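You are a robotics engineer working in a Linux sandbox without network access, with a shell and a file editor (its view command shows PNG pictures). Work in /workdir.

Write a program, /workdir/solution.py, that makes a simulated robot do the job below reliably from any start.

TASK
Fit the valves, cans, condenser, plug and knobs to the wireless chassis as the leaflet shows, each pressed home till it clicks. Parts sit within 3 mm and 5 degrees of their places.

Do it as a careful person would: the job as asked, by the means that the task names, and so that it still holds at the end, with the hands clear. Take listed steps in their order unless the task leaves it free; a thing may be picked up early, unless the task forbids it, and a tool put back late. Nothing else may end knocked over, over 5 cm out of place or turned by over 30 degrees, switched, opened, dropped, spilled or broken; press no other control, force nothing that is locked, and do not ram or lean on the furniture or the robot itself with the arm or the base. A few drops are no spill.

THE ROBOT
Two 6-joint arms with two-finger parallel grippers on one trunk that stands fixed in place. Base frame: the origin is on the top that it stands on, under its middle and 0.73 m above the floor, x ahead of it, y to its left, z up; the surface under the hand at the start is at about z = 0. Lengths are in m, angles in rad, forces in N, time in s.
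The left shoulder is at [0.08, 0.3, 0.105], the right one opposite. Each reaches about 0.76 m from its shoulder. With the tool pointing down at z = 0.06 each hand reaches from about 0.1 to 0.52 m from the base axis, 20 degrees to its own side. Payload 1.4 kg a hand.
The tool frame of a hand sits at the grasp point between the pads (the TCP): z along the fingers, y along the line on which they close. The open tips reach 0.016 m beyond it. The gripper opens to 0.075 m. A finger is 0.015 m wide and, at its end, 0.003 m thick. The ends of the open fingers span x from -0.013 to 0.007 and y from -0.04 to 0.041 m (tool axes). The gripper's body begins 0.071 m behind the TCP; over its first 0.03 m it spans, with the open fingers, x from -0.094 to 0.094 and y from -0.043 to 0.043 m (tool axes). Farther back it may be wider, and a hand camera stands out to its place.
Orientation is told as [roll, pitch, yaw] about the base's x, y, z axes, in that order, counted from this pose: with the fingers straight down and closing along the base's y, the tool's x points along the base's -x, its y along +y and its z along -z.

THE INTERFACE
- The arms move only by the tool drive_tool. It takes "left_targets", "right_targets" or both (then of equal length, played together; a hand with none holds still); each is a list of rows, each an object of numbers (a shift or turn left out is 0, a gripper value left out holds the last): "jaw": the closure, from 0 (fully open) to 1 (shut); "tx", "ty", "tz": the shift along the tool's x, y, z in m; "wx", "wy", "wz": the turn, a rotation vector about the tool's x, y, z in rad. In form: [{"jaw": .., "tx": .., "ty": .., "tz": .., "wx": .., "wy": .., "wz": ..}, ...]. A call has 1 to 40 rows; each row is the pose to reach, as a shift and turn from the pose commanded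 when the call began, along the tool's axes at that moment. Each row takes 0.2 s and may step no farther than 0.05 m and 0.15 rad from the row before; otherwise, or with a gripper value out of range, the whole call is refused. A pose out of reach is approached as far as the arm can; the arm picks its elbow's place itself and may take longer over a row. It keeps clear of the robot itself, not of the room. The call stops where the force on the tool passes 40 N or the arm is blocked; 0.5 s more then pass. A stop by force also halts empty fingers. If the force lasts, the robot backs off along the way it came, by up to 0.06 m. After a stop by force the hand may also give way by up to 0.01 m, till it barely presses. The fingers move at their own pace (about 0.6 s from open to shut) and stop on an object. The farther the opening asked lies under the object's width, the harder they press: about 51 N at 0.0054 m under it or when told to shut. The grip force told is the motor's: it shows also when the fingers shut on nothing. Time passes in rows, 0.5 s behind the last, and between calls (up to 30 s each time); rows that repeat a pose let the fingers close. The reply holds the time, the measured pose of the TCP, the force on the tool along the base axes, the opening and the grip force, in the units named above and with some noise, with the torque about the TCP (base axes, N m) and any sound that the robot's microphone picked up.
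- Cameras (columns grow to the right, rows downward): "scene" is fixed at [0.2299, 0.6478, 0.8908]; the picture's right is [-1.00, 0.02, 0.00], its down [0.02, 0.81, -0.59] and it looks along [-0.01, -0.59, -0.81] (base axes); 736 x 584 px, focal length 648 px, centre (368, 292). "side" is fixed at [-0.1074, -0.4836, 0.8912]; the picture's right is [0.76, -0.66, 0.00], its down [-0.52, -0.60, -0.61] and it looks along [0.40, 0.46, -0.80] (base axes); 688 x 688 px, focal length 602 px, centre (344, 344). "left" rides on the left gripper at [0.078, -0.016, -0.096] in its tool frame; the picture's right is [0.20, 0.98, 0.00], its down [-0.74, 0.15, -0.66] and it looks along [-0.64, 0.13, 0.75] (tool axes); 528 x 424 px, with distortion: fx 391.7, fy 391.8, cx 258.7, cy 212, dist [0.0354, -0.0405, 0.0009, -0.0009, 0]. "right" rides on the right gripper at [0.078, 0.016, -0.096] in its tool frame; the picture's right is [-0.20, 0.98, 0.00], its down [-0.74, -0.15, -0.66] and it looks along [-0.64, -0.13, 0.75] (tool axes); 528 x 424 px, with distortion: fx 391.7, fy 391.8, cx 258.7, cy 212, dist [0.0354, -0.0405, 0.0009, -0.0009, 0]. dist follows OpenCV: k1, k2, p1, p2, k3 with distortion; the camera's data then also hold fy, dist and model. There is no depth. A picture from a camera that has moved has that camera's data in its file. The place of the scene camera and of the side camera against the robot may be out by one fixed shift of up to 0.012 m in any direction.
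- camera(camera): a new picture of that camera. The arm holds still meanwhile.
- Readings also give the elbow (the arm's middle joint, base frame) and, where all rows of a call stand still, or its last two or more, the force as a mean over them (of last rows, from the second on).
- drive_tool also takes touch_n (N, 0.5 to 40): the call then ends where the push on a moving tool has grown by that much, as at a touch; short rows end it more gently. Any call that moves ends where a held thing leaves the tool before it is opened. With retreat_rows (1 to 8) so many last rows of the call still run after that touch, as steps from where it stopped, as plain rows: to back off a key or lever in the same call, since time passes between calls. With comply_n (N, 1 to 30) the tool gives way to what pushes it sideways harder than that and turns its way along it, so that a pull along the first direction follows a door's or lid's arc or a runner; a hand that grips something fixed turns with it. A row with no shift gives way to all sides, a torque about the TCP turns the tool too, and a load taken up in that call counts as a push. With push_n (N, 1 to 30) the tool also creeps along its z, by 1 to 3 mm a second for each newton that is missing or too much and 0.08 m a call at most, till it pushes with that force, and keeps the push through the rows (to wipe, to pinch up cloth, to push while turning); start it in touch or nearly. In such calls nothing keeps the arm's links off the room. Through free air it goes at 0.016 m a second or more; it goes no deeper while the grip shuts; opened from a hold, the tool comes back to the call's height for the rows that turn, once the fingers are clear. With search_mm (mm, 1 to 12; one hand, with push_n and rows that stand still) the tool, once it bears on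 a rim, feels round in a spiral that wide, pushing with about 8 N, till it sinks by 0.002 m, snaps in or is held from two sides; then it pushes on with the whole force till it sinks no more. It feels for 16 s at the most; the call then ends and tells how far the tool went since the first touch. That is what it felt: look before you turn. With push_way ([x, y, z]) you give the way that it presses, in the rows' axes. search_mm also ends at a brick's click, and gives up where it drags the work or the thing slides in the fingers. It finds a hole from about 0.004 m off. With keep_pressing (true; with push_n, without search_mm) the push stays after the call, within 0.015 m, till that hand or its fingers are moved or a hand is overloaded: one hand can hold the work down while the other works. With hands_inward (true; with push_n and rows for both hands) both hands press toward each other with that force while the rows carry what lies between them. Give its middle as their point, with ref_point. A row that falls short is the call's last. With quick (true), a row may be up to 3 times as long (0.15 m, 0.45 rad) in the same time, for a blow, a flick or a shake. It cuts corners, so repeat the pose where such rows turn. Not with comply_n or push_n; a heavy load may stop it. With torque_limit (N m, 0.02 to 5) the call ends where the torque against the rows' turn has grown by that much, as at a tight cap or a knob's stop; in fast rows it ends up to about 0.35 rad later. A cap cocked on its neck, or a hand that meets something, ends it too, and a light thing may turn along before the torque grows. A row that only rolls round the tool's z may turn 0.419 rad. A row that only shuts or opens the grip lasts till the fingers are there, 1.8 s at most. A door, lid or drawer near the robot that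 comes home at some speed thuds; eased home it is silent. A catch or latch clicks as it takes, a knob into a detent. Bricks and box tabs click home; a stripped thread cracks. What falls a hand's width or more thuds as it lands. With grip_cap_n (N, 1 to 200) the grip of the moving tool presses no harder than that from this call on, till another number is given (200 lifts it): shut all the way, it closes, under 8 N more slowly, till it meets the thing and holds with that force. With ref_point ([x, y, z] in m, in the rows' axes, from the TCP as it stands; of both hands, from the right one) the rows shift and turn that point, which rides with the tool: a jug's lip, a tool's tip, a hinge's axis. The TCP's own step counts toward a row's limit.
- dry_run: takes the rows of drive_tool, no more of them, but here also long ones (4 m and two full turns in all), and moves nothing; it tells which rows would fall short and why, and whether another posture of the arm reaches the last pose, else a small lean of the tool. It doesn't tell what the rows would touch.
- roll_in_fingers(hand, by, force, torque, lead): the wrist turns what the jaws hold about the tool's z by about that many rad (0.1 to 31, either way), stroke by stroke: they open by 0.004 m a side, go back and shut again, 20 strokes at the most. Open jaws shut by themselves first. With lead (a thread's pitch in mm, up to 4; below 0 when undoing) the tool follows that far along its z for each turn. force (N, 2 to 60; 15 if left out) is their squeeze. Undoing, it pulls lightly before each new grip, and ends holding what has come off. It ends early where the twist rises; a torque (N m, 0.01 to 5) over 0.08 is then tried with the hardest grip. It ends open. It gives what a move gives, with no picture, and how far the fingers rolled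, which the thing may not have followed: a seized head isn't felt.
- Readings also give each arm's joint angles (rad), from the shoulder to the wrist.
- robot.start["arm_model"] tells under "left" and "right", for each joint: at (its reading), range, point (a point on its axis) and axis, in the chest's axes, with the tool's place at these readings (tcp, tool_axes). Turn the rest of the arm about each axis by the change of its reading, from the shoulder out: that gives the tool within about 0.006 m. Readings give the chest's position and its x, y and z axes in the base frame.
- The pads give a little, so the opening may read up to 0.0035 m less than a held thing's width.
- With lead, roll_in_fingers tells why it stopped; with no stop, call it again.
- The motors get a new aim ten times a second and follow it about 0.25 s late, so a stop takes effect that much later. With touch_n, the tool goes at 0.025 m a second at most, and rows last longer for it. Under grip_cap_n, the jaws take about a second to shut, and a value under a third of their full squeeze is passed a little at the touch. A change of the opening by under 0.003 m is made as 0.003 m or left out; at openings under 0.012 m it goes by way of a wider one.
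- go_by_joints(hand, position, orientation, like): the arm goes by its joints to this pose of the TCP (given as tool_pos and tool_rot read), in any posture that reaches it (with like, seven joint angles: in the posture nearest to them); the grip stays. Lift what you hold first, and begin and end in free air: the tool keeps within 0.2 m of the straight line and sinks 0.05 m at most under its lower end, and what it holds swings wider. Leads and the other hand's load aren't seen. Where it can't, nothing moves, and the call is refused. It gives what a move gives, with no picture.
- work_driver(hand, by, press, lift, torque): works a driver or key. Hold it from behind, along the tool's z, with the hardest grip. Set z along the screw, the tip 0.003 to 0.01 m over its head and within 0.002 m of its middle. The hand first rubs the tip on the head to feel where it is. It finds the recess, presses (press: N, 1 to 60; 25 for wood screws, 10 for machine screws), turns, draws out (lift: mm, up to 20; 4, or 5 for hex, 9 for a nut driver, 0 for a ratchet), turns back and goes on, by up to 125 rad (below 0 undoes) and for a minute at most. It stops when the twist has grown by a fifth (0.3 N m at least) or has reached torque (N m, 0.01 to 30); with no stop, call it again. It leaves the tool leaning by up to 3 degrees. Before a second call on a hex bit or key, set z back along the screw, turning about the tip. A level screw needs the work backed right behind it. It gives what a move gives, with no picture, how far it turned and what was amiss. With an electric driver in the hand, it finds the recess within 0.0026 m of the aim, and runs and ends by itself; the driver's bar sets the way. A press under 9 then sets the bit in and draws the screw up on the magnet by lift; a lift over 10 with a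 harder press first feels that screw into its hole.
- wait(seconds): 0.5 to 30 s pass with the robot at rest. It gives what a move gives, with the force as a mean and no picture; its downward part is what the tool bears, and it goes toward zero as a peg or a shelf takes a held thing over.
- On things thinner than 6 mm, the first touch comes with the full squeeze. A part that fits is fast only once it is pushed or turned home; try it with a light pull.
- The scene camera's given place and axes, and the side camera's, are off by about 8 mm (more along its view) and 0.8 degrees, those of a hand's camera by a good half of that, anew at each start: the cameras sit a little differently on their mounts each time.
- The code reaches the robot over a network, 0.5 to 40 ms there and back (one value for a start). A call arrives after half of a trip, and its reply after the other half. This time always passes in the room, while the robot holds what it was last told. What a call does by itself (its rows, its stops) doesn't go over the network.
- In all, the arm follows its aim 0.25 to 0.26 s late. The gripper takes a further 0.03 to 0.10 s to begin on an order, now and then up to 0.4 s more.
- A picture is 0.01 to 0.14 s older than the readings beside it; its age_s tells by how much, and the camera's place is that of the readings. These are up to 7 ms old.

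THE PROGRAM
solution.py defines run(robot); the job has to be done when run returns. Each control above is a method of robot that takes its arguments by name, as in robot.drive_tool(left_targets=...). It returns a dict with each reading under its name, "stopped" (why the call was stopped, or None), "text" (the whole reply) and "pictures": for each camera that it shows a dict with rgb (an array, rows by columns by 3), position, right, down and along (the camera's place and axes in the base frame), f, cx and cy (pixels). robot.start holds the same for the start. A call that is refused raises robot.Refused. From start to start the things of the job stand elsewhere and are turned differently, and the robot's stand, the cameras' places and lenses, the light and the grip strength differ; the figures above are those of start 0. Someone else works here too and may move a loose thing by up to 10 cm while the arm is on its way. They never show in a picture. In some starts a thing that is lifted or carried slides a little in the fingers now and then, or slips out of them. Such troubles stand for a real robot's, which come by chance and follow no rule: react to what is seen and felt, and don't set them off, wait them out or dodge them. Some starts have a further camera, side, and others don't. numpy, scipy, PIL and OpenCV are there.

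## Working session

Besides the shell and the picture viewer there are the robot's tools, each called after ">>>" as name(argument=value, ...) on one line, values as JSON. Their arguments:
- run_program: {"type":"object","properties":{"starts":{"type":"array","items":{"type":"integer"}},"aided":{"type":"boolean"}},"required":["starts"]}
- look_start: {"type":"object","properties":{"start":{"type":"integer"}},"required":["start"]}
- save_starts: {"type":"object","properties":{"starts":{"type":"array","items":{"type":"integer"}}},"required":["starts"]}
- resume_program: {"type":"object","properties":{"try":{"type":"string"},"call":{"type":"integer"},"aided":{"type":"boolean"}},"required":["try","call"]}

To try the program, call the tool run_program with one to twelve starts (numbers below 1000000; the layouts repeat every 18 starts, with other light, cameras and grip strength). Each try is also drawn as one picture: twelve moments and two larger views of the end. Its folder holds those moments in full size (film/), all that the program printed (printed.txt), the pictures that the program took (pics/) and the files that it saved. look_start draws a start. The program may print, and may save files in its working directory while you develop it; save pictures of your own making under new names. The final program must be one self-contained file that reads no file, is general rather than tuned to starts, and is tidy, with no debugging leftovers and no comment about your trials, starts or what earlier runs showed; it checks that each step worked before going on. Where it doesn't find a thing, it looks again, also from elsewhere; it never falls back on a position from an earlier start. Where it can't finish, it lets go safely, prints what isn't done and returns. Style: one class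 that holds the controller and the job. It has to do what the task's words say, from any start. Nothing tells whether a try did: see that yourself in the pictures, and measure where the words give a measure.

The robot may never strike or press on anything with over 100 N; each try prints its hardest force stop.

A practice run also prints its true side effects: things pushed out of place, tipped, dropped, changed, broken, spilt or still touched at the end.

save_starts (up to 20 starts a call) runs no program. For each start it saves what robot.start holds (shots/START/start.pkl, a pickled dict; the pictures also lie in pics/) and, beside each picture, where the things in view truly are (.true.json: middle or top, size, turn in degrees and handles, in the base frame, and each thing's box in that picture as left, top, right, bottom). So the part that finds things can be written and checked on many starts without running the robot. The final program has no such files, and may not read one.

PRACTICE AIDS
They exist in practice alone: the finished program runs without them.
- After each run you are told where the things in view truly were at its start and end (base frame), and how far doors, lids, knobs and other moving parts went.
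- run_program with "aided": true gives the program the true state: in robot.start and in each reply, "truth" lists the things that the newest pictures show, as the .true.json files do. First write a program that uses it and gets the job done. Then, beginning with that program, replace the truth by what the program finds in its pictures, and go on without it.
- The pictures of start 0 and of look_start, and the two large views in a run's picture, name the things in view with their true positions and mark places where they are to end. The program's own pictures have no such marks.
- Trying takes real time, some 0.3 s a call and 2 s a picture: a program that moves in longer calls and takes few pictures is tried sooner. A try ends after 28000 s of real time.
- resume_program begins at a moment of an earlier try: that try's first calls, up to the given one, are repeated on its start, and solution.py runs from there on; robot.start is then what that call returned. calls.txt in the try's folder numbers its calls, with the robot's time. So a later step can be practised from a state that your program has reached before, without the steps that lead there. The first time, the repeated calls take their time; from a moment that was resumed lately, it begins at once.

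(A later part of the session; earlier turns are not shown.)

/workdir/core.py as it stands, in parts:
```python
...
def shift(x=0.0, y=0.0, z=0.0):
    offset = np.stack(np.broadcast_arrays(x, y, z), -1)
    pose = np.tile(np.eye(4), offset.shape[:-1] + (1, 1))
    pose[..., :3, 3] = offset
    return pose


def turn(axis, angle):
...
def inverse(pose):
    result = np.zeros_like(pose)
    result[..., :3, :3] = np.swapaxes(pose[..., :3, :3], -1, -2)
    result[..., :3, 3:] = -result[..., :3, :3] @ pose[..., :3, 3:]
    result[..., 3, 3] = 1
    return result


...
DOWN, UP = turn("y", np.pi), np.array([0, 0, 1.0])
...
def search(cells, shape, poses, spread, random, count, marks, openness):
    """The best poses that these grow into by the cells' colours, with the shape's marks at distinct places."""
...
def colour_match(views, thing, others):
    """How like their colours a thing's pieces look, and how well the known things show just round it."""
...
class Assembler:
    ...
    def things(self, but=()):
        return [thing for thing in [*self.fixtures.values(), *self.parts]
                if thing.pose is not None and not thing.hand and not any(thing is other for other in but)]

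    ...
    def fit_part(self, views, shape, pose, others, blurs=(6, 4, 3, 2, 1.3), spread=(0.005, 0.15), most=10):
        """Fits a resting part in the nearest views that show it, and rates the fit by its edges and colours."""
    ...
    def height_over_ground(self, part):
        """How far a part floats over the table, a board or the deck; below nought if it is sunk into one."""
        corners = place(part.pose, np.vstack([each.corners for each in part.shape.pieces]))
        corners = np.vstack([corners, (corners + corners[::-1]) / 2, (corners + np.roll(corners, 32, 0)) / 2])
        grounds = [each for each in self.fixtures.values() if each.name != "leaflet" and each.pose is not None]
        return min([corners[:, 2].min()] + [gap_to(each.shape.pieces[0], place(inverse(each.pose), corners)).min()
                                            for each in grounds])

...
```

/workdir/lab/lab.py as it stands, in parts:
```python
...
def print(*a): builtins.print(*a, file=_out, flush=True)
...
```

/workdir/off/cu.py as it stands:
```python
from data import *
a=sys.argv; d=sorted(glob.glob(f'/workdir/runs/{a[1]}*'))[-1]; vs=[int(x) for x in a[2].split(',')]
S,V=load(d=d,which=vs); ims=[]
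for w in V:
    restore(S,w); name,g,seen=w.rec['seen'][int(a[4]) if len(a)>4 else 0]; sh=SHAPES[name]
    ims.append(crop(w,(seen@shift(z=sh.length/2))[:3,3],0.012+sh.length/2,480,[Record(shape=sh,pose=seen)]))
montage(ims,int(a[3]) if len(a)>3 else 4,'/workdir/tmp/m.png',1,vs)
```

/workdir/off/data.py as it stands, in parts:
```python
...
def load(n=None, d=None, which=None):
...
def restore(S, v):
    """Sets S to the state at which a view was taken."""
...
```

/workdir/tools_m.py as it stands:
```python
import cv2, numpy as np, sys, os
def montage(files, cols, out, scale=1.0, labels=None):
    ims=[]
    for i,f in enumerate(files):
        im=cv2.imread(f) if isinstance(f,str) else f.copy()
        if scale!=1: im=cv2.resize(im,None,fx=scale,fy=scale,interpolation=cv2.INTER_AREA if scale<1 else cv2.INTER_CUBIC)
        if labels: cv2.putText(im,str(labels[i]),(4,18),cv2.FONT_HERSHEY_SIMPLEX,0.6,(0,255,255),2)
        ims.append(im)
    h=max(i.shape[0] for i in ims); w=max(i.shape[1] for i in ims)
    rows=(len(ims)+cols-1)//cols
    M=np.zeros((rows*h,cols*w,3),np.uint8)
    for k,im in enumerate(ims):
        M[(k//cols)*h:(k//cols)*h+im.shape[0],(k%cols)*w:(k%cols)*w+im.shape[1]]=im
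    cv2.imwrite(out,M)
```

View /workdir/tmp/m.png

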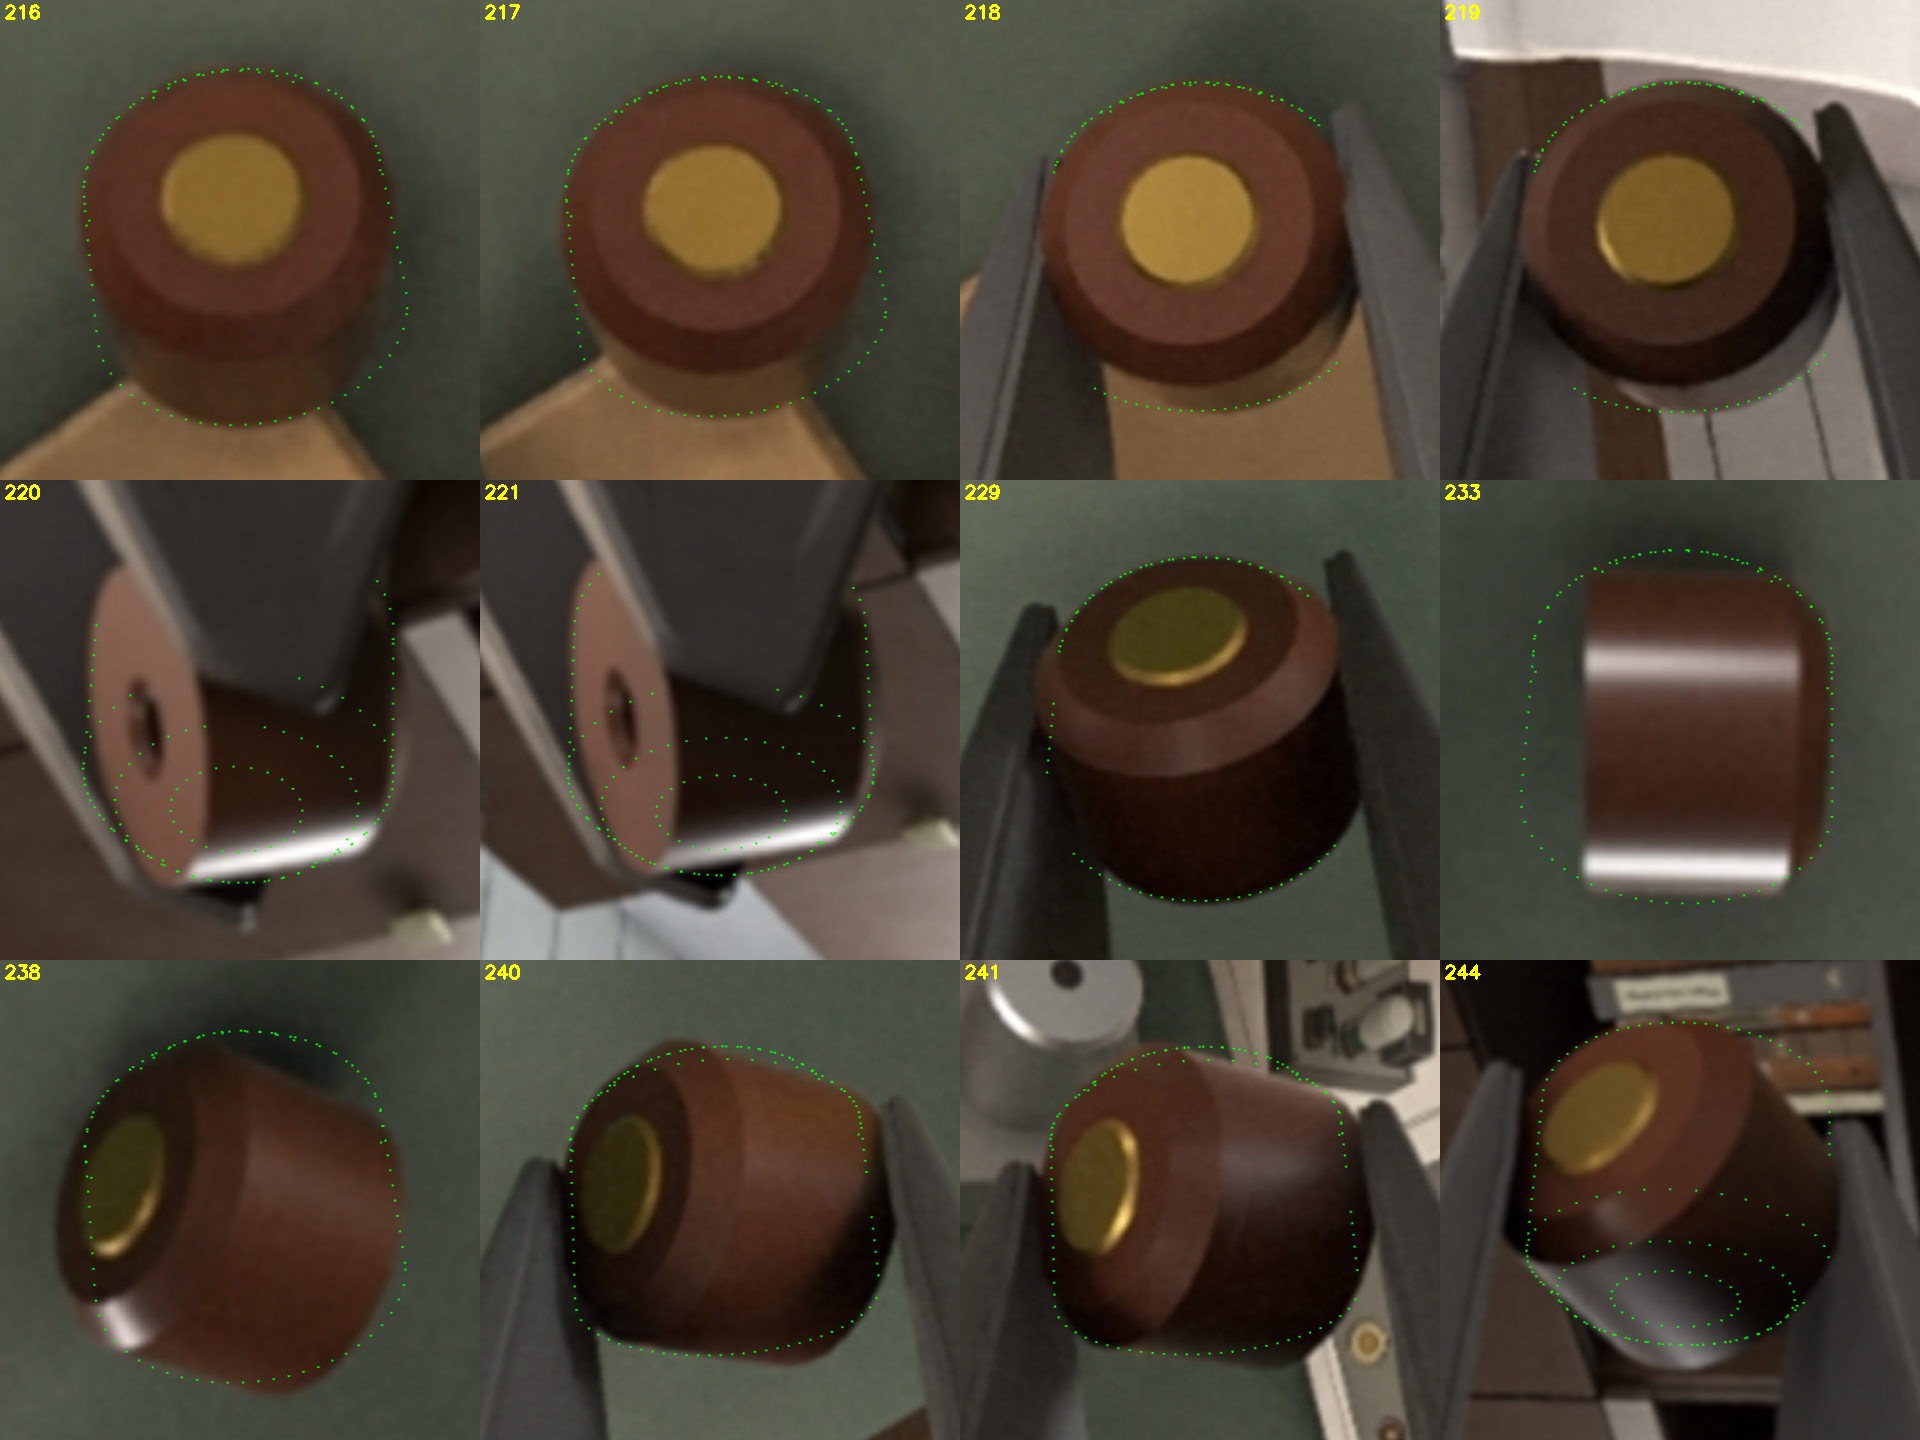

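```bash
cd /workdir && cat src/b_vision.py src/b_wfind.py
```

```text
# ---- Pictures. A thing is a shape at a pose; a view is a picture with its camera ----

COARSE = 3                  # colours and depths are kept for squares of so many pixels
WHITE = np.float32(60000)   # tones are kept as whole numbers, which take less memory


def straighten(picture):
    """The lens and the undistorted picture, as square roots so that edges in shade count too."""
    lens = np.array([[picture["f"], 0, picture["cx"]], [0, picture["fy"], picture["cy"]], [0, 0, 1]])
    maps = cv2.initUndistortRectifyMap(lens, np.array(picture["dist"]), None, lens, picture["rgb"].shape[1::-1],
                                       cv2.CV_32FC1)
    tone = np.sqrt(picture["rgb"].astype(np.float32) / 255 + 0.01)
    tone = cv2.remap(tone, *maps, cv2.INTER_LINEAR, borderMode=cv2.BORDER_REPLICATE)
    return lens, np.uint16(WHITE * cv2.GaussianBlur(tone, (0, 0), 0.5))


def tones_at(view, pixels):
    return cv2.remap(view.tone, np.float32(pixels), None, cv2.INTER_LINEAR, borderMode=cv2.BORDER_REPLICATE) / WHITE


def project(view, points):
    local = (points - view.camera[:3, 3]) @ view.camera[:3, :3]
    return local[..., :2] / np.maximum(local[..., 2:], 0.01) * view.lens.diagonal()[:2] + view.lens[:2, 2]


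def rays_of(view, rows, columns):
    """The rays through coarse pixels, each as long as it takes to get a metre deeper."""
    pixels = COARSE * np.c_[columns, rows] + (COARSE - 1) / 2
    return np.c_[(pixels - view.lens[:2, 2]) / view.lens.diagonal()[:2], np.ones(len(rows))] @ view.camera[:3, :3].T


def solids_of(pieces, pose):
    """Each piece as its faces and a ball round it, in the base's frame."""
    back = inverse(pose)
    return [(each.faces @ back, pose[:3, :3] @ each.centre + pose[:3, 3], norm(each.half)) for each in pieces]


def solids_in(things):
    return [solid for thing in things for solid in solids_of(thing.shape.pieces, thing.pose)]


def ball_solids(balls):
    ways = unit(np.array([way for way in itertools.product((-1, 0, 1), repeat=3) if any(way)], float))
    return [(np.c_[ways, -ways @ ball[:3] - ball[3]], ball[:3], 1.15 * ball[3]) for ball in balls]


def in_front_of(thing, view, solids):
    """The solids that may hide some of a thing."""
    eye = view.camera[:3, 3]
    offsets = np.array([place(thing.pose, thing.shape.bounds.centre)[0]] + [centre for _, centre, _ in solids]) - eye
    radii, ranges = np.array([norm(thing.shape.bounds.half) + 0.015] + [radius for *_, radius in solids]), norm(offsets)
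    spans = np.where(radii < ranges, np.arcsin(np.minimum(radii / ranges, 1)), np.pi)
    apart = np.arccos(np.clip(unit(offsets) @ unit(offsets[0]), -1, 1))
    near = (apart < spans + spans[0]) & (ranges - radii < ranges[0] + radii[0])
    return [solids[k] for k in np.flatnonzero(near[1:])]


def first_hit(eye, rays, solids):
    """After how many of its own lengths each ray first meets a solid, and which one."""
    reach, which, ways = np.full(len(rays), np.inf), np.full(len(rays), -1), unit(rays)
    for index, (faces, centre, radius) in enumerate(solids):
        offset = centre - eye
        tangent = offset @ offset - radius ** 2
        near = np.flatnonzero(ways @ offset > (np.sqrt(tangent) if tangent > 0 else -1))
        if len(near):
            slope = rays[near] @ faces[:, :3].T + 1e-12
            crossing = -(faces[:, :3] @ eye + faces[:, 3] + 0.0004) / slope
            enter = np.where(slope < 0, crossing, 0).max(1)
            hit = (enter < np.where(slope > 0, crossing, np.inf).min(1)) & (enter < reach[near])
            reach[near[hit]], which[near[hit]] = enter[hit], index
    return reach, which


def shows(view, points):
    """Whether points lie in the picture and before any of the robot."""
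    pixels, depths = project(view, points), (points - view.camera[:3, 3]) @ view.camera[:3, 2]
    column, row = np.moveaxis(np.int32(np.clip(pixels / COARSE, 0, np.subtract(view.depth.shape[::-1], 1))), -1, 0)
    inside = ((pixels > 4) & (pixels < np.subtract(view.tone.shape[1::-1], 4))).all(-1)
    return inside & (depths > 0.02) & (depths < view.depth[row, column])


def outline(view, shape, pose, solids=(), spacing=3.0):
    """The points of a thing's outlines and edges that the view shows, their pixels and normals."""
    eye, ahead = view.camera[:3, 3], view.camera[:3, 2]
    points, ways = [place(pose, shape.edges[:, :3])], [shape.edges[:, 3:] @ pose[:3, :3].T]
    for each in shape.pieces:
        corners = place(pose, each.corners)
        if each.outlined and ((corners - eye) @ ahead).min() > 0.02:
            pixels = project(view, corners)
            start = cv2.convexHull(pixels.astype(np.float32), returnPoints=False)[:, 0]
            end = np.roll(start, -1)
            run = np.r_[0, np.cumsum(norm(pixels[end] - pixels[start]) + 1e-9)]
            at = np.arange(0.5, run[-1], spacing)
            side = np.searchsorted(run, at) - 1
            ways.append(corners[end[side]] - corners[start[side]])
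            points.append(corners[start[side]] + ways[-1] * ((at - run[side]) / np.diff(run)[side])[:, None])
    points, ways = np.vstack(points), unit(np.vstack(ways))
    shown = shows(view, points)
    shown[shown] = first_hit(eye, points[shown] - eye, [*solids, *solids_of(shape.pieces, pose)])[0] >= 1
    points, ways = points[shown], ways[shown]
    pixels = project(view, points)
    return points, pixels, unit(project(view, points + 1e-4 * ways) - pixels)[:, ::-1] * (1, -1)


def edges_across(view, pixels, normals, reach):
    """The offsets and strengths of the picture's edges along each normal."""
    steps, colours = np.arange(-reach - 1, reach + 1.01, 0.5), 0
    for aside in (-1.2, 0, 1.2):
        line = (pixels + aside * normals[:, ::-1] * (1, -1))[:, None] + steps[:, None] * normals[:, None]
        colours = colours + tones_at(view, line)
    change = norm(colours[:, 3:] - colours[:, :-3]) / 4.5
    before, here, after = change[:, :-2], change[:, 1:-1], change[:, 2:]
    peak = (here > before) & (here >= after) & (here > 0.006)
    offsets = steps[1:-4] + 0.75 + 0.25 * (before - after) / np.minimum(before - 2 * here + after, -1e-9)
    strengths = peak * here ** 2 / (here ** 2 + 0.02 ** 2)
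    best = np.argsort(-strengths, axis=1)[:, :max(4, int(reach))]
    return np.take_along_axis(offsets * peak, best, 1), np.take_along_axis(strengths, best, 1)


def fit(views, thing, pivot, spread, blurs=(5, 3, 2, 1.5), play=(0.0007, 0.003), others=(), firm=np.zeros(3)):
    """Moves a thing till its outlines lie on the pictures' edges.

    It shifts along and turns about the pivot's axes, as far as the spread makes likely, and less along
    firm (a way divided by its spread). Each view may disagree with the rest by some play. The match
    is the share of the outline that was found.
    """
    back, slack = inverse(pivot), np.diag(np.repeat(play, 3) ** 2)
    prior, move, own = np.diag(1 / np.array(spread, float) ** 2), np.zeros(6), np.zeros((len(views), 6))
    prior[:3, :3] += np.outer(firm @ pivot[:3, :3], firm @ pivot[:3, :3])
    solids = solids_in(others)
    blockers = [in_front_of(thing, view, solids) for view in views]
    for blur in blurs:
        traces = []
        for view, solids, at in zip(views, blockers, own):
            points, pixels, normals = outline(view, thing.shape, pivot @ from_vector(at) @ back @ thing.pose, solids)
            if len(points) < 8:
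                points, pixels, normals = np.zeros((1, 3)), np.full((1, 2), -99.0), np.zeros((1, 2))
            local = place(inverse(view.camera), points)
            pull = np.c_[normals, -(normals * local[:, :2]).sum(1) / local[:, 2]] * view.lens[0, 0] / local[:, 2:]
            pull = pull @ view.camera[:3, :3].T @ pivot[:3, :3]
            slopes = np.c_[pull, np.cross(place(back, points) - at[:3], pull)]
            offsets, strengths = edges_across(view, pixels, normals, 3 * blur)
            traces.append((slopes, offsets + (slopes @ at)[:, None], strengths))
        for _ in range(6):
            sums, found = [], []
            for (slopes, offsets, strengths), at in zip(traces, own):
                weights = strengths * np.exp(-0.5 * ((offsets - (slopes @ at)[:, None]) / blur) ** 2)
                total = weights.sum(1)
                found.append(total / (total + 0.25))
                weighted = slopes.T * found[-1] / (1 + blur ** 2)
                sums.append((weighted @ slopes, weighted @ ((weights * offsets).sum(1) / (total + 1e-12))))
            damped = [np.linalg.solve(np.eye(6) + matrix @ slack, np.c_[matrix, vector]) for matrix, vector in sums]
            move = np.linalg.solve(prior + sum(damped)[:, :6], sum(damped)[:, 6])
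            own = np.array([move + slack @ (both[:, 6] - both[:, :6] @ move) for both in damped])
    found = np.concatenate(found)
    return Record(shape=thing.shape, pose=pivot @ from_vector(move) @ back @ thing.pose, match=found.mean() / 0.8,
                  count=len(found), information=sum(damped)[:, :6])


def edge_ways(tone, blur):
    """The way that edges run at each pixel, as cosine and sine of twice their normal's angle."""
    across, down = cv2.Sobel(tone, -1, 1, 0) / 8, cv2.Sobel(tone, -1, 0, 1) / 8
    xx, xy, yy = (across * across).sum(2), (across * down).sum(2), (down * down).sum(2)
    return cv2.GaussianBlur(np.dstack([xx - yy, 2 * xy]) / (xx + yy + 0.015 ** 2)[..., None], (0, 0), blur)


def slide_onto(view, thing, reach):
    """A thing's pose, swung about the camera till its outlines lie about on the picture's edges."""
    _, pixels, normals = outline(view, thing.shape, thing.pose, spacing=6)
    margin = reach + 40
    ways = np.pad(edge_ways(view.tone / WHITE, 2), ((margin, margin),) * 2 + ((0, 0),))
    centre, best = view.lens[:2, 2], None
    for roll in np.radians(np.arange(-6, 7, 2)) * reach / 50:
        rolled = turn("z", roll)[:2, :2]
        spots = np.round((pixels - centre) @ rolled.T + centre).astype(int) + margin
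        score = np.zeros((reach + 1, reach + 1), np.float32)
        for (x, y), (u, v) in zip(spots, normals @ rolled.T):
            score += ways[y - reach:y + reach + 1:2, x - reach:x + reach + 1:2] @ np.float32([u * u - v * v, 2 * u * v])
        if best is None or score.max() > best[0]:
            row, column = np.unravel_index(score.argmax(), score.shape)
            best = score.max(), roll, np.array([2 * row - reach, reach - 2 * column]) / view.lens[0, 0]
    return view.camera @ from_vector(np.r_[0, 0, 0, -best[2], 0]) @ turn("z", best[1]) @ inverse(view.camera) @ thing.pose


# ---- Colours, and a grid of cells over the table that gathers what the views show ----

CASTS = np.stack(grid(np.arange(-0.05, 0.111, 0.005), np.arange(-0.125, 0.036, 0.005), [0]), -1)
CELL, CELLS, FIRST_CELL = 0.006, (100, 220, 17), np.array([0.075, -0.64, 0.002])

# Where to look, and the bounds of x, y and heading within which each fixture is sought.
MIDDLE_SPOTS = np.stack(grid([0.25, 0.31, 0.37], [-0.04, 0.03, 0.1], [0.04]), -1)
DECK_SPOTS = np.stack(grid(np.linspace(-0.13, 0.13, 6), np.linspace(-0.07, 0.07, 3), [0.045]), -1)
LEAFLET_SPOTS = np.stack(grid([0.5, 0.6], np.linspace(-0.2, 0.3, 6), [0.05, 0.2]), -1)
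TABLE_SPOTS = np.stack(grid(np.arange(0.1, 0.6, 0.04), np.arange(-0.5, 0.51, 0.04), [0.02]), -1)
BOUNDS = {"chassis": ((0.15, 0.48), (-0.22, 0.25), (-np.pi, np.pi)), "leaflet": ((0.4, 0.6), (-0.2, 0.25), (-2.1, -1.05)),
          "valve board": ((0.2, 0.48), (0.1, 0.5), (-np.pi, np.pi)), "knob board": ((0.2, 0.48), (-0.5, -0.05), (-np.pi, np.pi))}


def shade_of(tone):
    return np.log(np.stack([tone[..., 0] / tone[..., 1], tone[..., 2] / tone[..., 1], tone.mean(-1)], -1))


def colour_odds(shades):
    """The log likelihood of each colour."""
    table = np.float32(list(COLOURS.values()))
    cos, sin = unit(table[:, :2] + np.float32([0.03, -0.04])).T
    red, blue, light = (shades[..., k, None] - table[:, k] for k in range(3))
    stray = ((red * cos + blue * sin) / table[:, 3]) ** 2 + ((blue * cos - red * sin) / table[:, 4]) ** 2
    return -5 * np.log1p((stray + (light / table[:, 5]) ** 2) / 7) - np.log(table[:, 3:].prod(1))


def likeness_of(shades):
    """How like each colour these shades are, from 0 to 1."""
    odds = colour_odds(np.float32(shades))
    return np.float16(np.minimum(1.3 * np.exp(0.5 * (odds - odds.max(-1, keepdims=True))), 1))


def cast_rays(view, rows, columns, things):
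    """How deep each coarse pixel's ray runs, the colour that it should end on, and which thing has that.

    Where the robot is in the way, the depth is nought.
    """
    owners = [(each.colour, index) for index, thing in enumerate(things) for each in thing.shape.pieces]
    depth, which = first_hit(view.camera[:3, 3], rays_of(view, rows, columns), solids_in(things))
    return np.where(view.depth[rows, columns] < depth, 0, depth), *np.array(owners + [(0, -1)])[which].T


def plainness(view, deck):
    """Steel has the deck's colour but not its even light; this falls to nought where the deck should show and doesn't."""
    deck = np.float32(deck).reshape(view.light.shape)
    usual = cv2.blur(deck * view.light, (21, 21)) / (cv2.blur(deck, (21, 21)) + 1e-6)
    return np.exp(-(deck * (view.light - usual) / 0.06) ** 2).reshape(-1, 1)


def gather(views, things):
    """For each cell, how much more it looks like each colour than like what is known to lie behind it.

    In place of the table's colour it tells how well the known things show through the cell.
    """
    centres = np.float32(FIRST_CELL + CELL * np.stack(grid(*map(np.arange, CELLS)), -1))
    sums = np.zeros((len(centres), len(COLOURS) + 1), np.float32)
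    for view in views:
        height, width = view.depth.shape
        depth, behind, _ = cast_rays(view, *grid(np.arange(height), np.arange(width)), things)
        likeness = np.float32(view.likeness).reshape(len(depth), -1)
        known = likeness[np.arange(len(behind)), behind, None] * plainness(view, behind == list(COLOURS).index("deck"))
        evidence = np.hstack([known, np.maximum(likeness[:, 1:] - known, 0), np.ones_like(known)])
        local = (centres - np.float32(view.camera[:3, 3])) @ np.float32(view.camera[:3, :3])
        near = np.flatnonzero((local[:, 2] > 0.05) & (local[:, 2] < 0.5) & (np.abs(local[:, 0]) < 0.75 * local[:, 2]))
        local = local[near]
        column, row = np.floor((local[:, :2] / local[:, 2:] * view.lens.diagonal()[:2] + view.lens[:2, 2]) / COARSE).T
        pixel = np.clip(row * width + column, 0, len(depth) - 1).astype(int)
        seen = (column >= 0) & (column < width) & (row >= 0) & (row < height) & (local[:, 2] < depth[pixel])
        for some in np.array_split(np.flatnonzero(seen), 10):
            sums[near[some]] += evidence[pixel[some]] * np.minimum(0.3 / local[some, 2:], 1) ** 2
    sums[:, :-1] /= sums[:, -1:] + 0.3
    return Record(colours=np.float16(sums[:, :-1]).reshape(*CELLS, -1), seen=sums[:, -1].reshape(CELLS).copy())


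def stances_of(shape):
    """Ways for a part to lie or stand, with its middle at the origin."""
    if shape.round:
        heading, tilt, spin = np.r_[circle_of(10), 0, 0], np.r_[np.full(10, 0.5), 0, 1], 0
    else:
        heading, spin = grid(circle_of(8), [0, 0.5])
        heading, tilt, spin = np.r_[heading, circle_of(8)], np.repeat([0.5, 0, 1], (16, 4, 4)), np.r_[spin, np.zeros(8)]
    return turn("z", heading) @ turn("y", np.pi * tilt) @ turn("z", np.pi * spin) @ shift(z=-shape.length / 2)


def probes_of(shape, random):
    """Points just under a shape's skin, which should show its colours, and points round it, which should be open."""
    points = shape.bounds.centre + (shape.bounds.half + 0.02) * random.uniform(-1, 1, (40000, 3))
    gaps = np.array([gap_to(each, points) for each in shape.pieces])
    colours, gaps = np.array([each.colour for each in shape.pieces])[gaps.argmin(0)], gaps.min(0)
    odds, count = (np.abs(gaps + 0.0035) < 0.0035) * 1.0, int(70 + 900 * shape.bounds.half.max())
    odds /= np.sqrt(np.bincount(colours, odds)[colours] + 1)
    chosen = np.r_[random.choice(len(points), count, p=odds / odds.sum()),
                   random.choice(np.flatnonzero(np.abs(gaps - 0.015) < 0.005), count)]
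    return points[chosen], colours[chosen]


def search(cells, shape, poses, spread, random, count, marks, openness):
    """The best poses that these grow into by the cells' colours, with the shape's marks at distinct places."""
    points, colours = probes_of(shape, random)
    padded, middle = np.pad(cells.colours, ((1, 1),) * 3 + ((0, 0),)).ravel(), shift(*shape.bounds.centre)
    strides, half = np.cumprod([len(COLOURS), CELLS[2] + 2, CELLS[1] + 2])[::-1], len(points) // 2

    def rate(trials):
        index = np.int32((place(np.float32(trials), np.float32(points)) - np.float32(FIRST_CELL - 1.5 * CELL)) / CELL)
        index = np.clip(index, 0, np.int32(CELLS) + 1) @ np.int32(strides)
        found, clear = np.float32(padded[index + colours]), np.float32(padded[index[..., half:]])
        return found[..., :half].mean(-1) * (1 + openness * clear.mean(-1)) - 0.7 * found[..., half:].mean(-1)

    def distinct(trials, ratings, most):
        order = np.argsort(-ratings)[:12000]
        spots, kept, free = place(trials[order], marks), [], np.ones(len(order), bool)
        while free.any() and len(kept) < most:
            kept.append(free.argmax())
            free &= norm(spots - spots[kept[-1]]).max(1) > max(0.015, 0.4 * shape.bounds.half.max())
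        return trials[order[kept]]

    poses = distinct(poses, np.concatenate([rate(some) for some in np.array_split(poses, 40)]), 30 + 2 * count)
    for scale in (1, 1, 0.7, 0.7, 0.5, 0.3):
        steps = from_vector(random.normal(0, scale, (40 * len(poses), 6)) * spread).reshape(40, -1, 4, 4)
        steps[0] = np.eye(4)
        trials = origin_of(poses @ middle) @ steps @ inverse(origin_of(poses @ middle)) @ poses
        ratings = rate(trials)
        poses = trials[ratings.argmax(0), np.arange(len(poses))]
    return distinct(poses, ratings.max(0), count)


def colour_match(views, thing, others):
    """How like their colours a thing's pieces look, and how well the known things show just round it."""
    inside, around = np.zeros((2, len(COLOURS))), np.array([0, 1.0])
    centre, half = thing.shape.bounds.centre, thing.shape.bounds.half
    for view in views:
        corners = project(view, place(thing.pose, centre + (half + 0.004) * CORNERS)) // COARSE
        low, high = np.int32(np.clip([corners.min(0), corners.max(0) + 1], 0, view.likeness.shape[1::-1]))
        if (high > low).all():
            rows, columns = grid(np.arange(low[1], high[1]), np.arange(low[0], high[0]))
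            depth, colour, owner = cast_rays(view, rows, columns, [thing, *others])
            likeness, shown = view.likeness[rows, columns, colour], depth > 0
            own = shown & (owner == 0)
            inside += [np.bincount(colour[own], weights, len(COLOURS)) for weights in (likeness[own], None)]
            apart = cv2.distanceTransform(np.uint8(owner != 0).reshape((high - low)[::-1]), cv2.DIST_L2, 3).ravel()
            rim = shown & (apart > 1.5) & (apart < 4)
            around += likeness[rim].sum(dtype=float), rim.sum()
    return (inside[0] / np.sqrt(inside[1] + 1)).sum() / (np.sqrt(inside[1]).sum() + 1e-9), around[0] / around[1]


def dot_votes(view, pose, solids):
    """Above nought where a can's end shows its dark dot or lacks it as this pose says, else below nought."""
    eye, angles, votes = view.camera[:3, 3], circle_of(12), 0.0
    rings = np.r_[0.0015, 0.0085][:, None, None] * np.c_[np.cos(angles), np.sin(angles), 0 * angles]
    centres = np.stack(grid(*[np.linspace(-0.004, 0.004, 9)] * 2, [0]), -1)
    for height, outward in ((0, -1), (SHAPES["can"].length, 1)):
        end = pose @ shift(z=height)
        facing, points = outward * unit(eye - end[:3, 3]) @ end[:3, 2], place(end, 1.4 * rings[1])
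        if facing > 0.3 and shows(view, points).all() and first_hit(eye, points - eye, solids)[0].min() > 1:
            pixels = project(view, place(end, (centres[:, None, None] + rings).reshape(-1, 24, 3)))
            light = np.log(tones_at(view, pixels).mean(-1))
            contrast = (light[:, 12:].min(1) - light[:, :12].mean(1)).max()
            votes += outward * facing * np.clip(contrast / 0.08 - 1, -1, 1)
    return votes
```

```bash
cd /workdir && cat > off/rs.py <<'E'
import re,glob,collections,numpy as np,sys
R=collections.defaultdict(list); A=collections.defaultdict(list)
for d in sorted(glob.glob('/workdir/runs/03[0-9]_*')):
    for l in open(d+'/out.txt'):
        m=re.search(r"see v(\d+) (.*?) rating (\S+) n (\d+).*tilt (\S+) (?:\('T', \[.*?\], (\d+))?",l)
        if m and float(m[3])>0:
            bad = m[6] and abs(float(m[5])-float(m[6]))>15 and 'plug' not in m[2]
            R[m[2],bool(bad)].append((float(m[3]),d[-11:],m[1]))
        m=re.search(r"accept (.*?) rating (\S+)",l)
        if m: A[m[1]].append(float(m[2]))
for k,v in sorted(R.items()):
    r=np.array([x[0] for x in v]); print(k,len(r),np.round(np.percentile(r,[0,1,5,25,50,95]),2), collections.Counter(x[1] for x in v if x[0]<0.75).most_common(4))
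for k,r in sorted(A.items()): print(k,len(r),np.round(np.percentile(r,[0,1,5,25,50,95]),2))
E
python3 off/rs.py | cut -c1-230
```

```text
('brown knob', False) 722 [0.85 0.86 0.89 0.93 0.94 0.97] []
('brown knob', True) 90 [0.57 0.59 0.61 0.63 0.64 0.84] [('034_start68', 78)]
('can', False) 717 [0.76 0.78 0.81 0.85 0.88 0.93] []
('condenser', False) 340 [0.79 0.84 0.87 0.9  0.92 0.96] []
('cream knob', False) 359 [0.17 0.84 0.87 0.92 0.94 0.98] [('032_start45', 1)]
('fat glass valve', False) 490 [0.82 0.85 0.89 0.92 0.94 0.97] []
('fat glass valve', True) 21 [0.91 0.91 0.91 0.91 0.92 0.94] []
('gold valve', False) 416 [0.86 0.89 0.91 0.94 0.95 0.98] []
('grey valve', False) 410 [0.79 0.82 0.86 0.91 0.95 0.98] []
('plug', False) 575 [0.39 0.78 0.89 0.95 0.97 1.  ] [('032_start46', 1)]
('red valve', False) 543 [0.87 0.89 0.92 0.94 0.96 0.98] []
('slim glass valve', False) 458 [0.83 0.86 0.89 0.93 0.95 0.98] []
brown knob 277 [0.78 0.81 0.85 0.88 0.89 0.92]
can 223 [0.76 0.81 0.84 0.87 0.88 0.92]
condenser 128 [0.8  0.86 0.86 0.89 0.91 0.93]
cream knob 151 [0.88 0.89 0.89 0.91 0.93 0.95]
fat glass valve 124 [0.79 0.84 0.88 0.9  0.92 0.95]
gold valve 108 [0.83 0.84 0.86 0.89 0.9  0.94]
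grey valve 112 [0.85 0.85 0.86 0.87 0.89 0.92]
plug 124 [0.84 0.85 0.86 0.89 0.91 0.93]
red valve 133 [0.81 0.83 0.87 0.91 0.93 0.94]
slim glass valve 109 [0.81 0.83 0.85 0.91 0.93 0.96]
```

```bash
cd /workdir && grep "see v.*fat glass" runs/034_start61/out.txt | cut -c1-170 | head -60 | awk 'NR%3==0'; cat > off/kn.py <<'E'
from data import *
d = sorted(glob.glob('/workdir/runs/034_start68'))[-1]
for which in ([212,213,214,215],[230,231,232],[235,236,237]):
    S, V = load(d=d, which=which)
    V = [v for v in V if 'seen' not in v.rec and 'chassis' not in v.rec]
    for v in V: restore(S, v)
    part = [p for p in S.parts if p.name == 'brown knob'][0]; others = S.things(but=[part])
    print([v.index for v in V], [(t['centre'], t['tilt']) for v in V for t in v.rec['truth'] if 'brown' in t['name']])
    f = S.fit_part(V, part.shape, part.pose, others); print('plain', f.rating, f.match, f.count, np.degrees(np.arccos(f.pose[2,2])))
    middle = shift(z=0.01)
    for nm, st in [('I', np.eye(4)), ('D', DOWN)] + [('q%d' % k, turn('z', k * np.pi / 4) @ turn('y', np.pi / 2)) for k in range(8)]:
        g = S.fit_part(V, part.shape, f.pose @ middle @ st @ inverse(middle), others, (4, 2.5, 1.7, 1.3))
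        h = S.fit_part(V, part.shape, f.pose @ middle @ st @ inverse(middle), others, (6, 4, 2.5), (0.005, 0.25))
        h = S.fit_part(V, part.shape, h.pose, others)
        print(nm, '%.2f %.2f %d %.0f' % (g.rating, g.match, g.count, np.degrees(np.arccos(g.pose[2,2]))), '| %.2f %.2f %d %.0f' % (h.rating, h.match, h.count, np.degrees(np.arccos(h.pose[2,2]))), np.round(colour_match(V, h, others), 2), round(S.height_over_ground(h), 4))
E
cd off && OMP_NUM_THREADS=1 python3 kn.py
```

```text
1091.6  1493 c505    see v154 fat glass valve rating 0.89 n 208 moved [0.3 -0.1 0.2 mm | 0.2 -0.0 0.9 deg] tilt 90.3 ('T', [3, -2, 1], 90)
1166.6  1554 c535    see v165 fat glass valve rating 0.94 n 93 moved [0.8 -0.3 -0.6 mm | -0.9 2.6 -1.6 deg] tilt 112.8 ('T', [2, -1, 0], 110)
1183.6  1575 c541     see v168 fat glass valve rating 0.95 n 139 moved [0.5 -0.1 0.6 mm | -0.8 -0.4 0.0 deg] tilt 65.0 ('T', [-1, -4, 0], 68)
1212.0  1607 c555     see v171 fat glass valve rating 0.94 n 143 moved [0.4 0.1 -0.8 mm | 0.7 0.1 0.1 deg] tilt 0.7 ('T', [2, -2, 1], 15)
1218.8  1617 c561     see v172 fat glass valve rating 0.93 n 143 moved [0.0 -0.0 -0.0 mm | 0.0 0.1 -0.1 deg] tilt 0.6 ('T', [4, -1, -1], 16)
1229.9  1640 c570    see v175 fat glass valve rating 0.92 n 143 moved [0.1 -0.0 0.0 mm | 0.1 -0.1 -0.1 deg] tilt 0.6 ('T', [3, -1, 0], 15)
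1252.1  1672 c589     see v178 fat glass valve rating 0.92 n 142 moved [-0.0 0.0 -0.1 mm | -0.2 0.0 -0.1 deg] tilt 0.3 ('T', [3, -1, -1], 15)
1265.5  1692 c600    see v181 fat glass valve rating 0.92 n 143 moved [0.1 0.1 0.0 mm | 0.3 -0.1 -0.1 deg] tilt 0.5 ('T', [2, -1, 0], 15)
1283.3  1718 c615     see v184 fat glass valve rating 0.93 n 143 moved [-0.0 -0.0 -0.1 mm | -0.3 -0.0 -0.1 deg] tilt 0.5 ('T', [3, -1, -1], 15)
1304.4  1747 c630     see v187 fat glass valve rating 0.92 n 144 moved [0.4 0.1 -0.4 mm | 0.2 -0.2 0.0 deg] tilt 0.8 ('T', [1, -6, 2], 17)
1316.7  1766 c640    see v190 fat glass valve rating 0.91 n 144 moved [0.0 -0.0 -0.0 mm | 0.1 -0.1 0.1 deg] tilt 0.8 ('T', [1, -5, 3], 16)
1332.4  1789 c653     see v193 fat glass valve rating 0.92 n 142 moved [-0.0 0.0 0.0 mm | -0.2 -0.0 -0.1 deg] tilt 0.4 ('T', [1, -6, 2], 17)
1348.1  1812 c666    see v196 fat glass valve rating 0.92 n 142 moved [-0.1 -0.1 0.1 mm | 0.2 0.2 0.0 deg] tilt 0.7 ('T', [1, -5, 3], 16)
1361.4  1832 c677     see v199 fat glass valve rating 0.92 n 141 moved [-0.0 0.0 -0.0 mm | -0.1 0.0 -0.0 deg] tilt 0.5 ('T', [1, -6, 1], 16)
1389.7  1870 c693     see v202 fat glass valve rating 0.92 n 142 moved [0.0 -0.0 -0.0 mm | 0.2 0.0 -0.1 deg] tilt 0.5 ('T', [-6, 0, 1], 16)
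1393.3  1876 c695    see v203 fat glass valve rating 0.91 n 177 moved [1.2 0.3 0.9 mm | -2.5 11.3 0.1 deg] tilt 11.1 ('T', [-1, -3, -1], 10)
1411.2  1901 c711    see v205 fat glass valve rating 0.94 n 142 moved [-0.1 -0.1 0.5 mm | 2.7 -1.1 -0.0 deg] tilt 1.9 ('T', [-2, -2, 0], 2)
[212, 213, 214, 215] [([0.225, -0.175, 0.016], 36), ([0.435, 0.099, 0.056], 0), ([0.225, -0.175, 0.016], 36), ([0.435, 0.099, 0.056], 0), ([0.225, -0.175, 0.016], 36), ([0.435, 0.099, 0.056], 0), ([0.225, -0.175, 0.016], 36), ([0.435, 0.099, 0.056], 0)]
plain 0.737472019519928 0.7276898866667403 417 138.62994958111895
I 0.74 0.74 425 140 | 0.74 0.74 427 141 [0.62 0.87] -0.0008
D 0.71 0.76 575 45 | 0.71 0.77 573 46 [0.47 0.83] -0.0034
q0 0.80 0.86 360 148 | 0.80 0.86 358 149 [0.64 0.92] -0.0019
q1 0.76 0.80 356 135 | 0.75 0.79 356 127 [0.64 0.81] -0.0031
q2 0.69 0.73 467 96 | 0.71 0.76 488 77 [0.5  0.84] -0.0032
q3 0.66 0.70 560 60 | 0.67 0.69 566 62 [0.54 0.78] -0.0033
q4 0.84 0.90 632 36 | 0.73 0.76 629 55 [0.61 0.79] -0.0029
q5 0.73 0.73 632 51 | 0.75 0.76 638 46 [0.61 0.86] -0.0009
q6 0.70 0.73 507 92 | 0.74 0.77 481 110 [0.6  0.85] -0.0024
q7 0.75 0.79 420 126 | 0.73 0.77 453 110 [0.62 0.83] -0.0018
[230, 231, 232] [([0.174, -0.408, 0.014], 90), ([0.435, 0.099, 0.056], 0), ([0.174, -0.408, 0.014], 90), ([0.435, 0.099, 0.056], 0), ([0.174, -0.408, 0.014], 90), ([0.435, 0.099, 0.056], 0)]
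plain 0.7823228182787563 0.7701936158526071 271 173.8883715432754
I 0.79 0.78 270 176 | 0.80 0.79 278 155 [0.76 0.95] 0.0005
D 0.69 0.73 500 6 | 0.73 0.73 492 21 [0.54 0.95] 0.0022
q0 0.83 0.87 354 94 | 0.83 0.87 353 95 [0.71 0.96] 0.0013
q1 0.73 0.70 373 89 | 0.72 0.69 397 82 [0.61 0.82] -0.0015
q2 0.74 0.73 412 91 | 0.75 0.74 384 92 [0.63 0.83] -0.0024
q3 0.72 0.66 416 88 | 0.80 0.76 371 95 [0.8  0.94] 0.0002
q4 0.91 0.96 410 90 | 0.91 0.96 409 90 [0.86 1.  ] 0.0017
q5 0.74 0.70 400 96 | 0.76 0.71 347 108 [0.75 0.85] -0.0015
q6 0.76 0.75 368 89 | 0.77 0.75 387 93 [0.68 0.84] -0.0027
q7 0.76 0.72 304 108 | 0.77 0.72 299 108 [0.76 0.91] 0.0014
[235, 236, 237] [([0.173, -0.407, 0.013], 88), ([0.435, 0.099, 0.056], 0), ([0.173, -0.407, 0.013], 88), ([0.435, 0.099, 0.056], 0), ([0.173, -0.407, 0.013], 88), ([0.435, 0.099, 0.056], 0)]
plain 0.8133947804504805 0.8034442819742921 279 175.48870500936886
I 0.81 0.80 285 174 | 0.81 0.80 280 174 [0.8  0.94] 0.0023
D 0.68 0.71 516 1 | 0.68 0.72 516 2 [0.57 0.93] 0.0051
q0 0.82 0.84 412 96 | 0.82 0.84 422 96 [0.73 0.95] 0.0008
q1 0.75 0.69 413 90 | 0.76 0.71 396 90 [0.74 0.87] 0.0023
q2 0.78 0.74 326 95 | 0.79 0.74 323 101 [0.8 0.9] 0.0025
q3 0.78 0.72 322 96 | 0.85 0.83 372 86 [0.88 0.96] 0.0016
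q4 0.91 0.95 371 89 | 0.91 0.95 371 88 [0.87 0.97] 0.0015
q5 0.76 0.72 382 98 | 0.77 0.75 384 97 [0.7  0.87] 0.001
q6 0.75 0.72 460 85 | 0.78 0.76 406 92 [0.71 0.84] 0.0022
q7 0.76 0.72 415 97 | 0.82 0.84 420 96 [0.73 0.95] 0.0008
```

```bash
cd /workdir && awk '$1>1160 && $1<1230' runs/034_start61/out.txt | grep -v "MB \|chassis off\|nudge\|settle" | cut -c1-190 | head -40;  awk '$1>1360 && $1<1420' runs/034_start61/out.txt | grep -v "MB \|chassis off\|nudge\|settle" | cut -c1-190 | head -30; cd off; OMP_NUM_THREADS=1 python3 cu.py 034_start61 168,169,170,171,172,202,203,205 4
```

```text
1164.3  1551 c533     jaws left 0.0 -> 25.0 58.1
1166.6  1553 c535    BACK_OUT left
1166.6  1554 c535    see v165 fat glass valve rating 0.94 n 93 moved [0.8 -0.3 -0.6 mm | -0.9 2.6 -1.6 deg] tilt 112.8 ('T', [2, -1, 0], 110)
1166.6  1557 c535   plan fat glass valve left pass cost 1.6 (123, 8) w 26.5 (10, 57)
1166.6  1557 c535   PASS_ON fat glass valve
1174.2  1565 c536    see v166 fat glass valve rating 0.93 n 99 moved [0.6 -0.1 -0.7 mm | -0.3 0.9 -0.4 deg] tilt 69.5 ('T', [-2, -3, -2], 68)
1174.2  1565 c536    TAKE right fat glass valve
1175.9  1567 c537     jaws right 58.0 -> 58.0 0.1
1180.9  1572 c539     see v167 fat glass valve rating 0.96 n 126 moved [0.3 -0.7 0.3 mm | -2.2 -3.0 0.0 deg] tilt 65.8 ('T', [-1, -3, -1], 68)
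1183.6  1575 c541     see v168 fat glass valve rating 0.95 n 139 moved [0.5 -0.1 0.6 mm | -0.8 -0.4 0.0 deg] tilt 65.0 ('T', [-1, -4, 0], 68)
1188.2  1579 c544     jaws right 0.0 -> 38.0 58.2
1189.8  1581 c546    jaws left 44.5 -> 45.0 0.0
1192.3  1583 c547    BACK_OUT left
1199.7  1590 c550    see v169 fat glass valve rating 0.94 n 178 moved [1.8 0.7 -1.6 mm | -0.3 -4.0 -0.2 deg] tilt 68.0 ('T', [-3, -4, 0], 68)
1199.7  1590 c550   plan fat glass valve right put cost 0.0 (6, 56) w 39.5 None
1199.7  1590 c550   PUT_IN fat glass valve fat glass valve
1207.2  1599 c552    see v170 fat glass valve rating 0.94 n 144 moved [-0.6 -0.2 -0.8 mm | 2.6 -15.8 0.1 deg] tilt 16.0 ('T', [2, 0, 2], 0)
1207.2  1599 c552    part against seat [0.9 14.8 37.4 mm | 15.8 -2.8 -0.3 deg] ('TRUE', [0.8, -1.3, 34.0], 0, 0.076, 238)
1212.0  1606 c555    FEEL_RIM right fat glass valve
1212.0  1607 c555     see v171 fat glass valve rating 0.94 n 143 moved [0.4 0.1 -0.8 mm | 0.7 0.1 0.1 deg] tilt 0.7 ('T', [2, -2, 1], 15)
1212.0  1607 c555     part against seat [0.2 1.2 17.7 mm | 0.2 -0.7 -0.2 deg] ('TRUE', [4.2, -0.1, 17.0], 15, 0.053, 239)
1212.0  1607 c555     LOWER right
1218.8  1617 c561     see v172 fat glass valve rating 0.94 n 144 moved [0.4 0.1 -0.3 mm | 0.3 -0.3 0.0 deg] tilt 0.4 ('T', [4, -1, 1], 16)
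1218.8  1617 c561     part against seat [5.0 -0.6 11.8 mm | 0.7 -0.2 -0.1 deg] ('TRUE', [4.5, 4.9, 11.0], 16, 0.047, 239)
1218.8  1617 c561     see v172 fat glass valve rating 0.93 n 144 moved [-0.2 -0.2 -0.3 mm | 0.1 0.9 -0.1 deg] tilt 0.5 ('T', [4, -1, -1], 16)
1218.8  1617 c561     see v172 fat glass valve rating 0.93 n 143 moved [0.0 -0.0 -0.0 mm | 0.0 0.1 -0.1 deg] tilt 0.6 ('T', [4, -1, -1], 16)
1221.5  1626 c563    see v173 fat glass valve rating 0.92 n 143 moved [-0.0 0.1 -0.1 mm | -0.1 0.1 -0.2 deg] tilt 0.7 ('T', [2, -1, 0], 15)
1221.5  1626 c563    part against seat [1.5 1.2 14.7 mm | -0.1 0.1 -0.1 deg] ('TRUE', [3.7, 2.0, 15.0], 15, 0.051, 239)
1221.5  1626 c563    LOWER right
1227.2  1635 c568    SET_UPRIGHT right fat glass valve
1227.2  1636 c568     see v174 fat glass valve rating 0.92 n 144 moved [-0.0 0.0 -0.1 mm | -0.3 0.2 -0.1 deg] tilt 0.7 ('T', [3, 0, -1], 15)
1227.2  1636 c568     part against seat [-0.5 0.1 9.4 mm | -0.3 0.4 0.2 deg] ('TRUE', [5.4, 0.6, 10.0], 15, 0.046, 239)
1229.9  1640 c570    see v175 fat glass valve rating 0.92 n 143 moved [0.1 -0.0 0.0 mm | 0.1 -0.1 -0.1 deg] tilt 0.6 ('T', [3, -1, 0], 15)
1229.9  1640 c570    part against seat [-0.0 -0.9 15.4 mm | -0.3 -0.2 0.3 deg] ('TRUE', [6.4, 0.3, 16.0], 15, 0.052, 239)
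1229.9  1640 c570    LOWER right
1361.4  1831 c677    SET_UPRIGHT right fat glass valve
1361.4  1832 c677     see v199 fat glass valve rating 0.92 n 141 moved [-0.0 0.0 -0.0 mm | -0.1 0.0 -0.0 deg] tilt 0.5 ('T', [1, -6, 1], 16)
1361.4  1832 c677     part against seat [-0.4 0.5 11.5 mm | 0.2 0.6 0.2 deg] ('TRUE', [1.2, -3.5, 10.0], 16, 0.046, 165)
1364.1  1835 c679  TROUBLE Trouble("the fat glass valve didn't click") put_in:2005 < work_on:2060
1364.1  1835 c679  RECOVER
1366.3  1838 c681   BACK_OUT left
1367.1  1839 c682   BACK_OUT right
1369.0  1841 c683  WORK_ON fat glass valve
1369.0  1844 c683   plan fat glass valve right put cost 1.7 (-10, 52) w 39.2 None
1369.0  1844 c683   PUT_IN fat glass valve fat glass valve
1381.2  1857 c686    see v200 fat glass valve rating 0.91 n 141 moved [0.1 0.0 0.0 mm | 0.1 -0.1 -0.1 deg] tilt 0.6 ('T', [-6, -1, 3], 16)
1381.2  1857 c686    part against seat [0.7 0.2 33.1 mm | -0.0 -0.0 -0.4 deg] ('TRUE', [-3.5, 1.9, 30.0], 16, 0.066, 14)
1382.8  1859 c687    FEEL_RIM right fat glass valve
1382.8  1860 c687     see v201 fat glass valve rating 0.91 n 142 moved [-0.2 0.0 0.1 mm | -0.0 0.0 -0.2 deg] tilt 0.5 ('T', [-6, 0, 2], 16)
1382.8  1860 c687     part against seat [0.3 0.2 18.4 mm | 0.1 0.2 0.2 deg] ('TRUE', [-3.5, 1.9, 16.0], 16, 0.052, 14)
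1382.8  1860 c687     LOWER right
1389.7  1870 c693     see v202 fat glass valve rating 0.92 n 142 moved [0.0 -0.0 -0.0 mm | 0.2 0.0 -0.1 deg] tilt 0.5 ('T', [-6, 0, 1], 16)
1389.7  1870 c693     part against seat [6.1 0.0 13.0 mm | -0.2 -0.6 0.9 deg] ('TRUE', [-5.8, -2.6, 11.0], 16, 0.047, 15)
1389.7  1870 c693     see v202 fat glass valve rating 0.89 n 151 moved [-0.7 -0.2 -0.5 mm | -1.2 5.1 0.0 deg] tilt 5.0 ('T', [-6, 0, -1], 16)
1389.7  1871 c693     see v202 fat glass valve rating 0.90 n 150 moved [-0.2 -0.1 -0.1 mm | -0.5 0.5 -0.1 deg] tilt 5.5 ('T', [-6, 0, -2], 16)
1393.3  1876 c695    see v203 fat glass valve rating 0.91 n 177 moved [1.2 0.3 0.9 mm | -2.5 11.3 0.1 deg] tilt 11.1 ('T', [-1, -3, -1], 10)
1393.3  1876 c695    part against seat [-3.4 -10.3 14.4 mm | -10.8 2.8 0.0 deg] ('TRUE', [-2.3, 2.6, 15.0], 10, 0.053, 13)
1393.3  1876 c695    LOWER right
1404.0  1890 c704    SET_UPRIGHT right fat glass valve
1404.0  1891 c704     see v204 fat glass valve rating 0.93 n 146 moved [-0.2 -0.0 -0.2 mm | -0.5 1.8 0.0 deg] tilt 1.7 ('T', [-2, -2, -1], 1)
1404.0  1891 c704     part against seat [-0.7 -2.0 6.5 mm | -1.3 1.2 -0.2 deg] ('TRUE', [-0.9, 0.2, 7.0], 1, 0.048, 13)
1404.0  1891 c704     see v204 fat glass valve rating 0.93 n 148 moved [-0.1 -0.2 0.5 mm | 2.7 -0.9 -0.0 deg] tilt 1.8 ('T', [-2, -2, -1], 1)
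1404.0  1891 c704     STANCE fat glass valve held [-0.1 -0.2 7.0 mm | 1.4 0.3 -0.0 deg] tilt 1.4 ('TRUE', [-0.9, 0.2, 7.0], 1, 0.048, 13)
1404.0  1891 c704    FORCE_TILL_HEARD right
1411.2  1901 c711    see v205 fat glass valve rating 0.94 n 142 moved [-0.1 -0.1 0.5 mm | 2.7 -1.1 -0.0 deg] tilt 1.9 ('T', [-2, -2, 0], 2)
```

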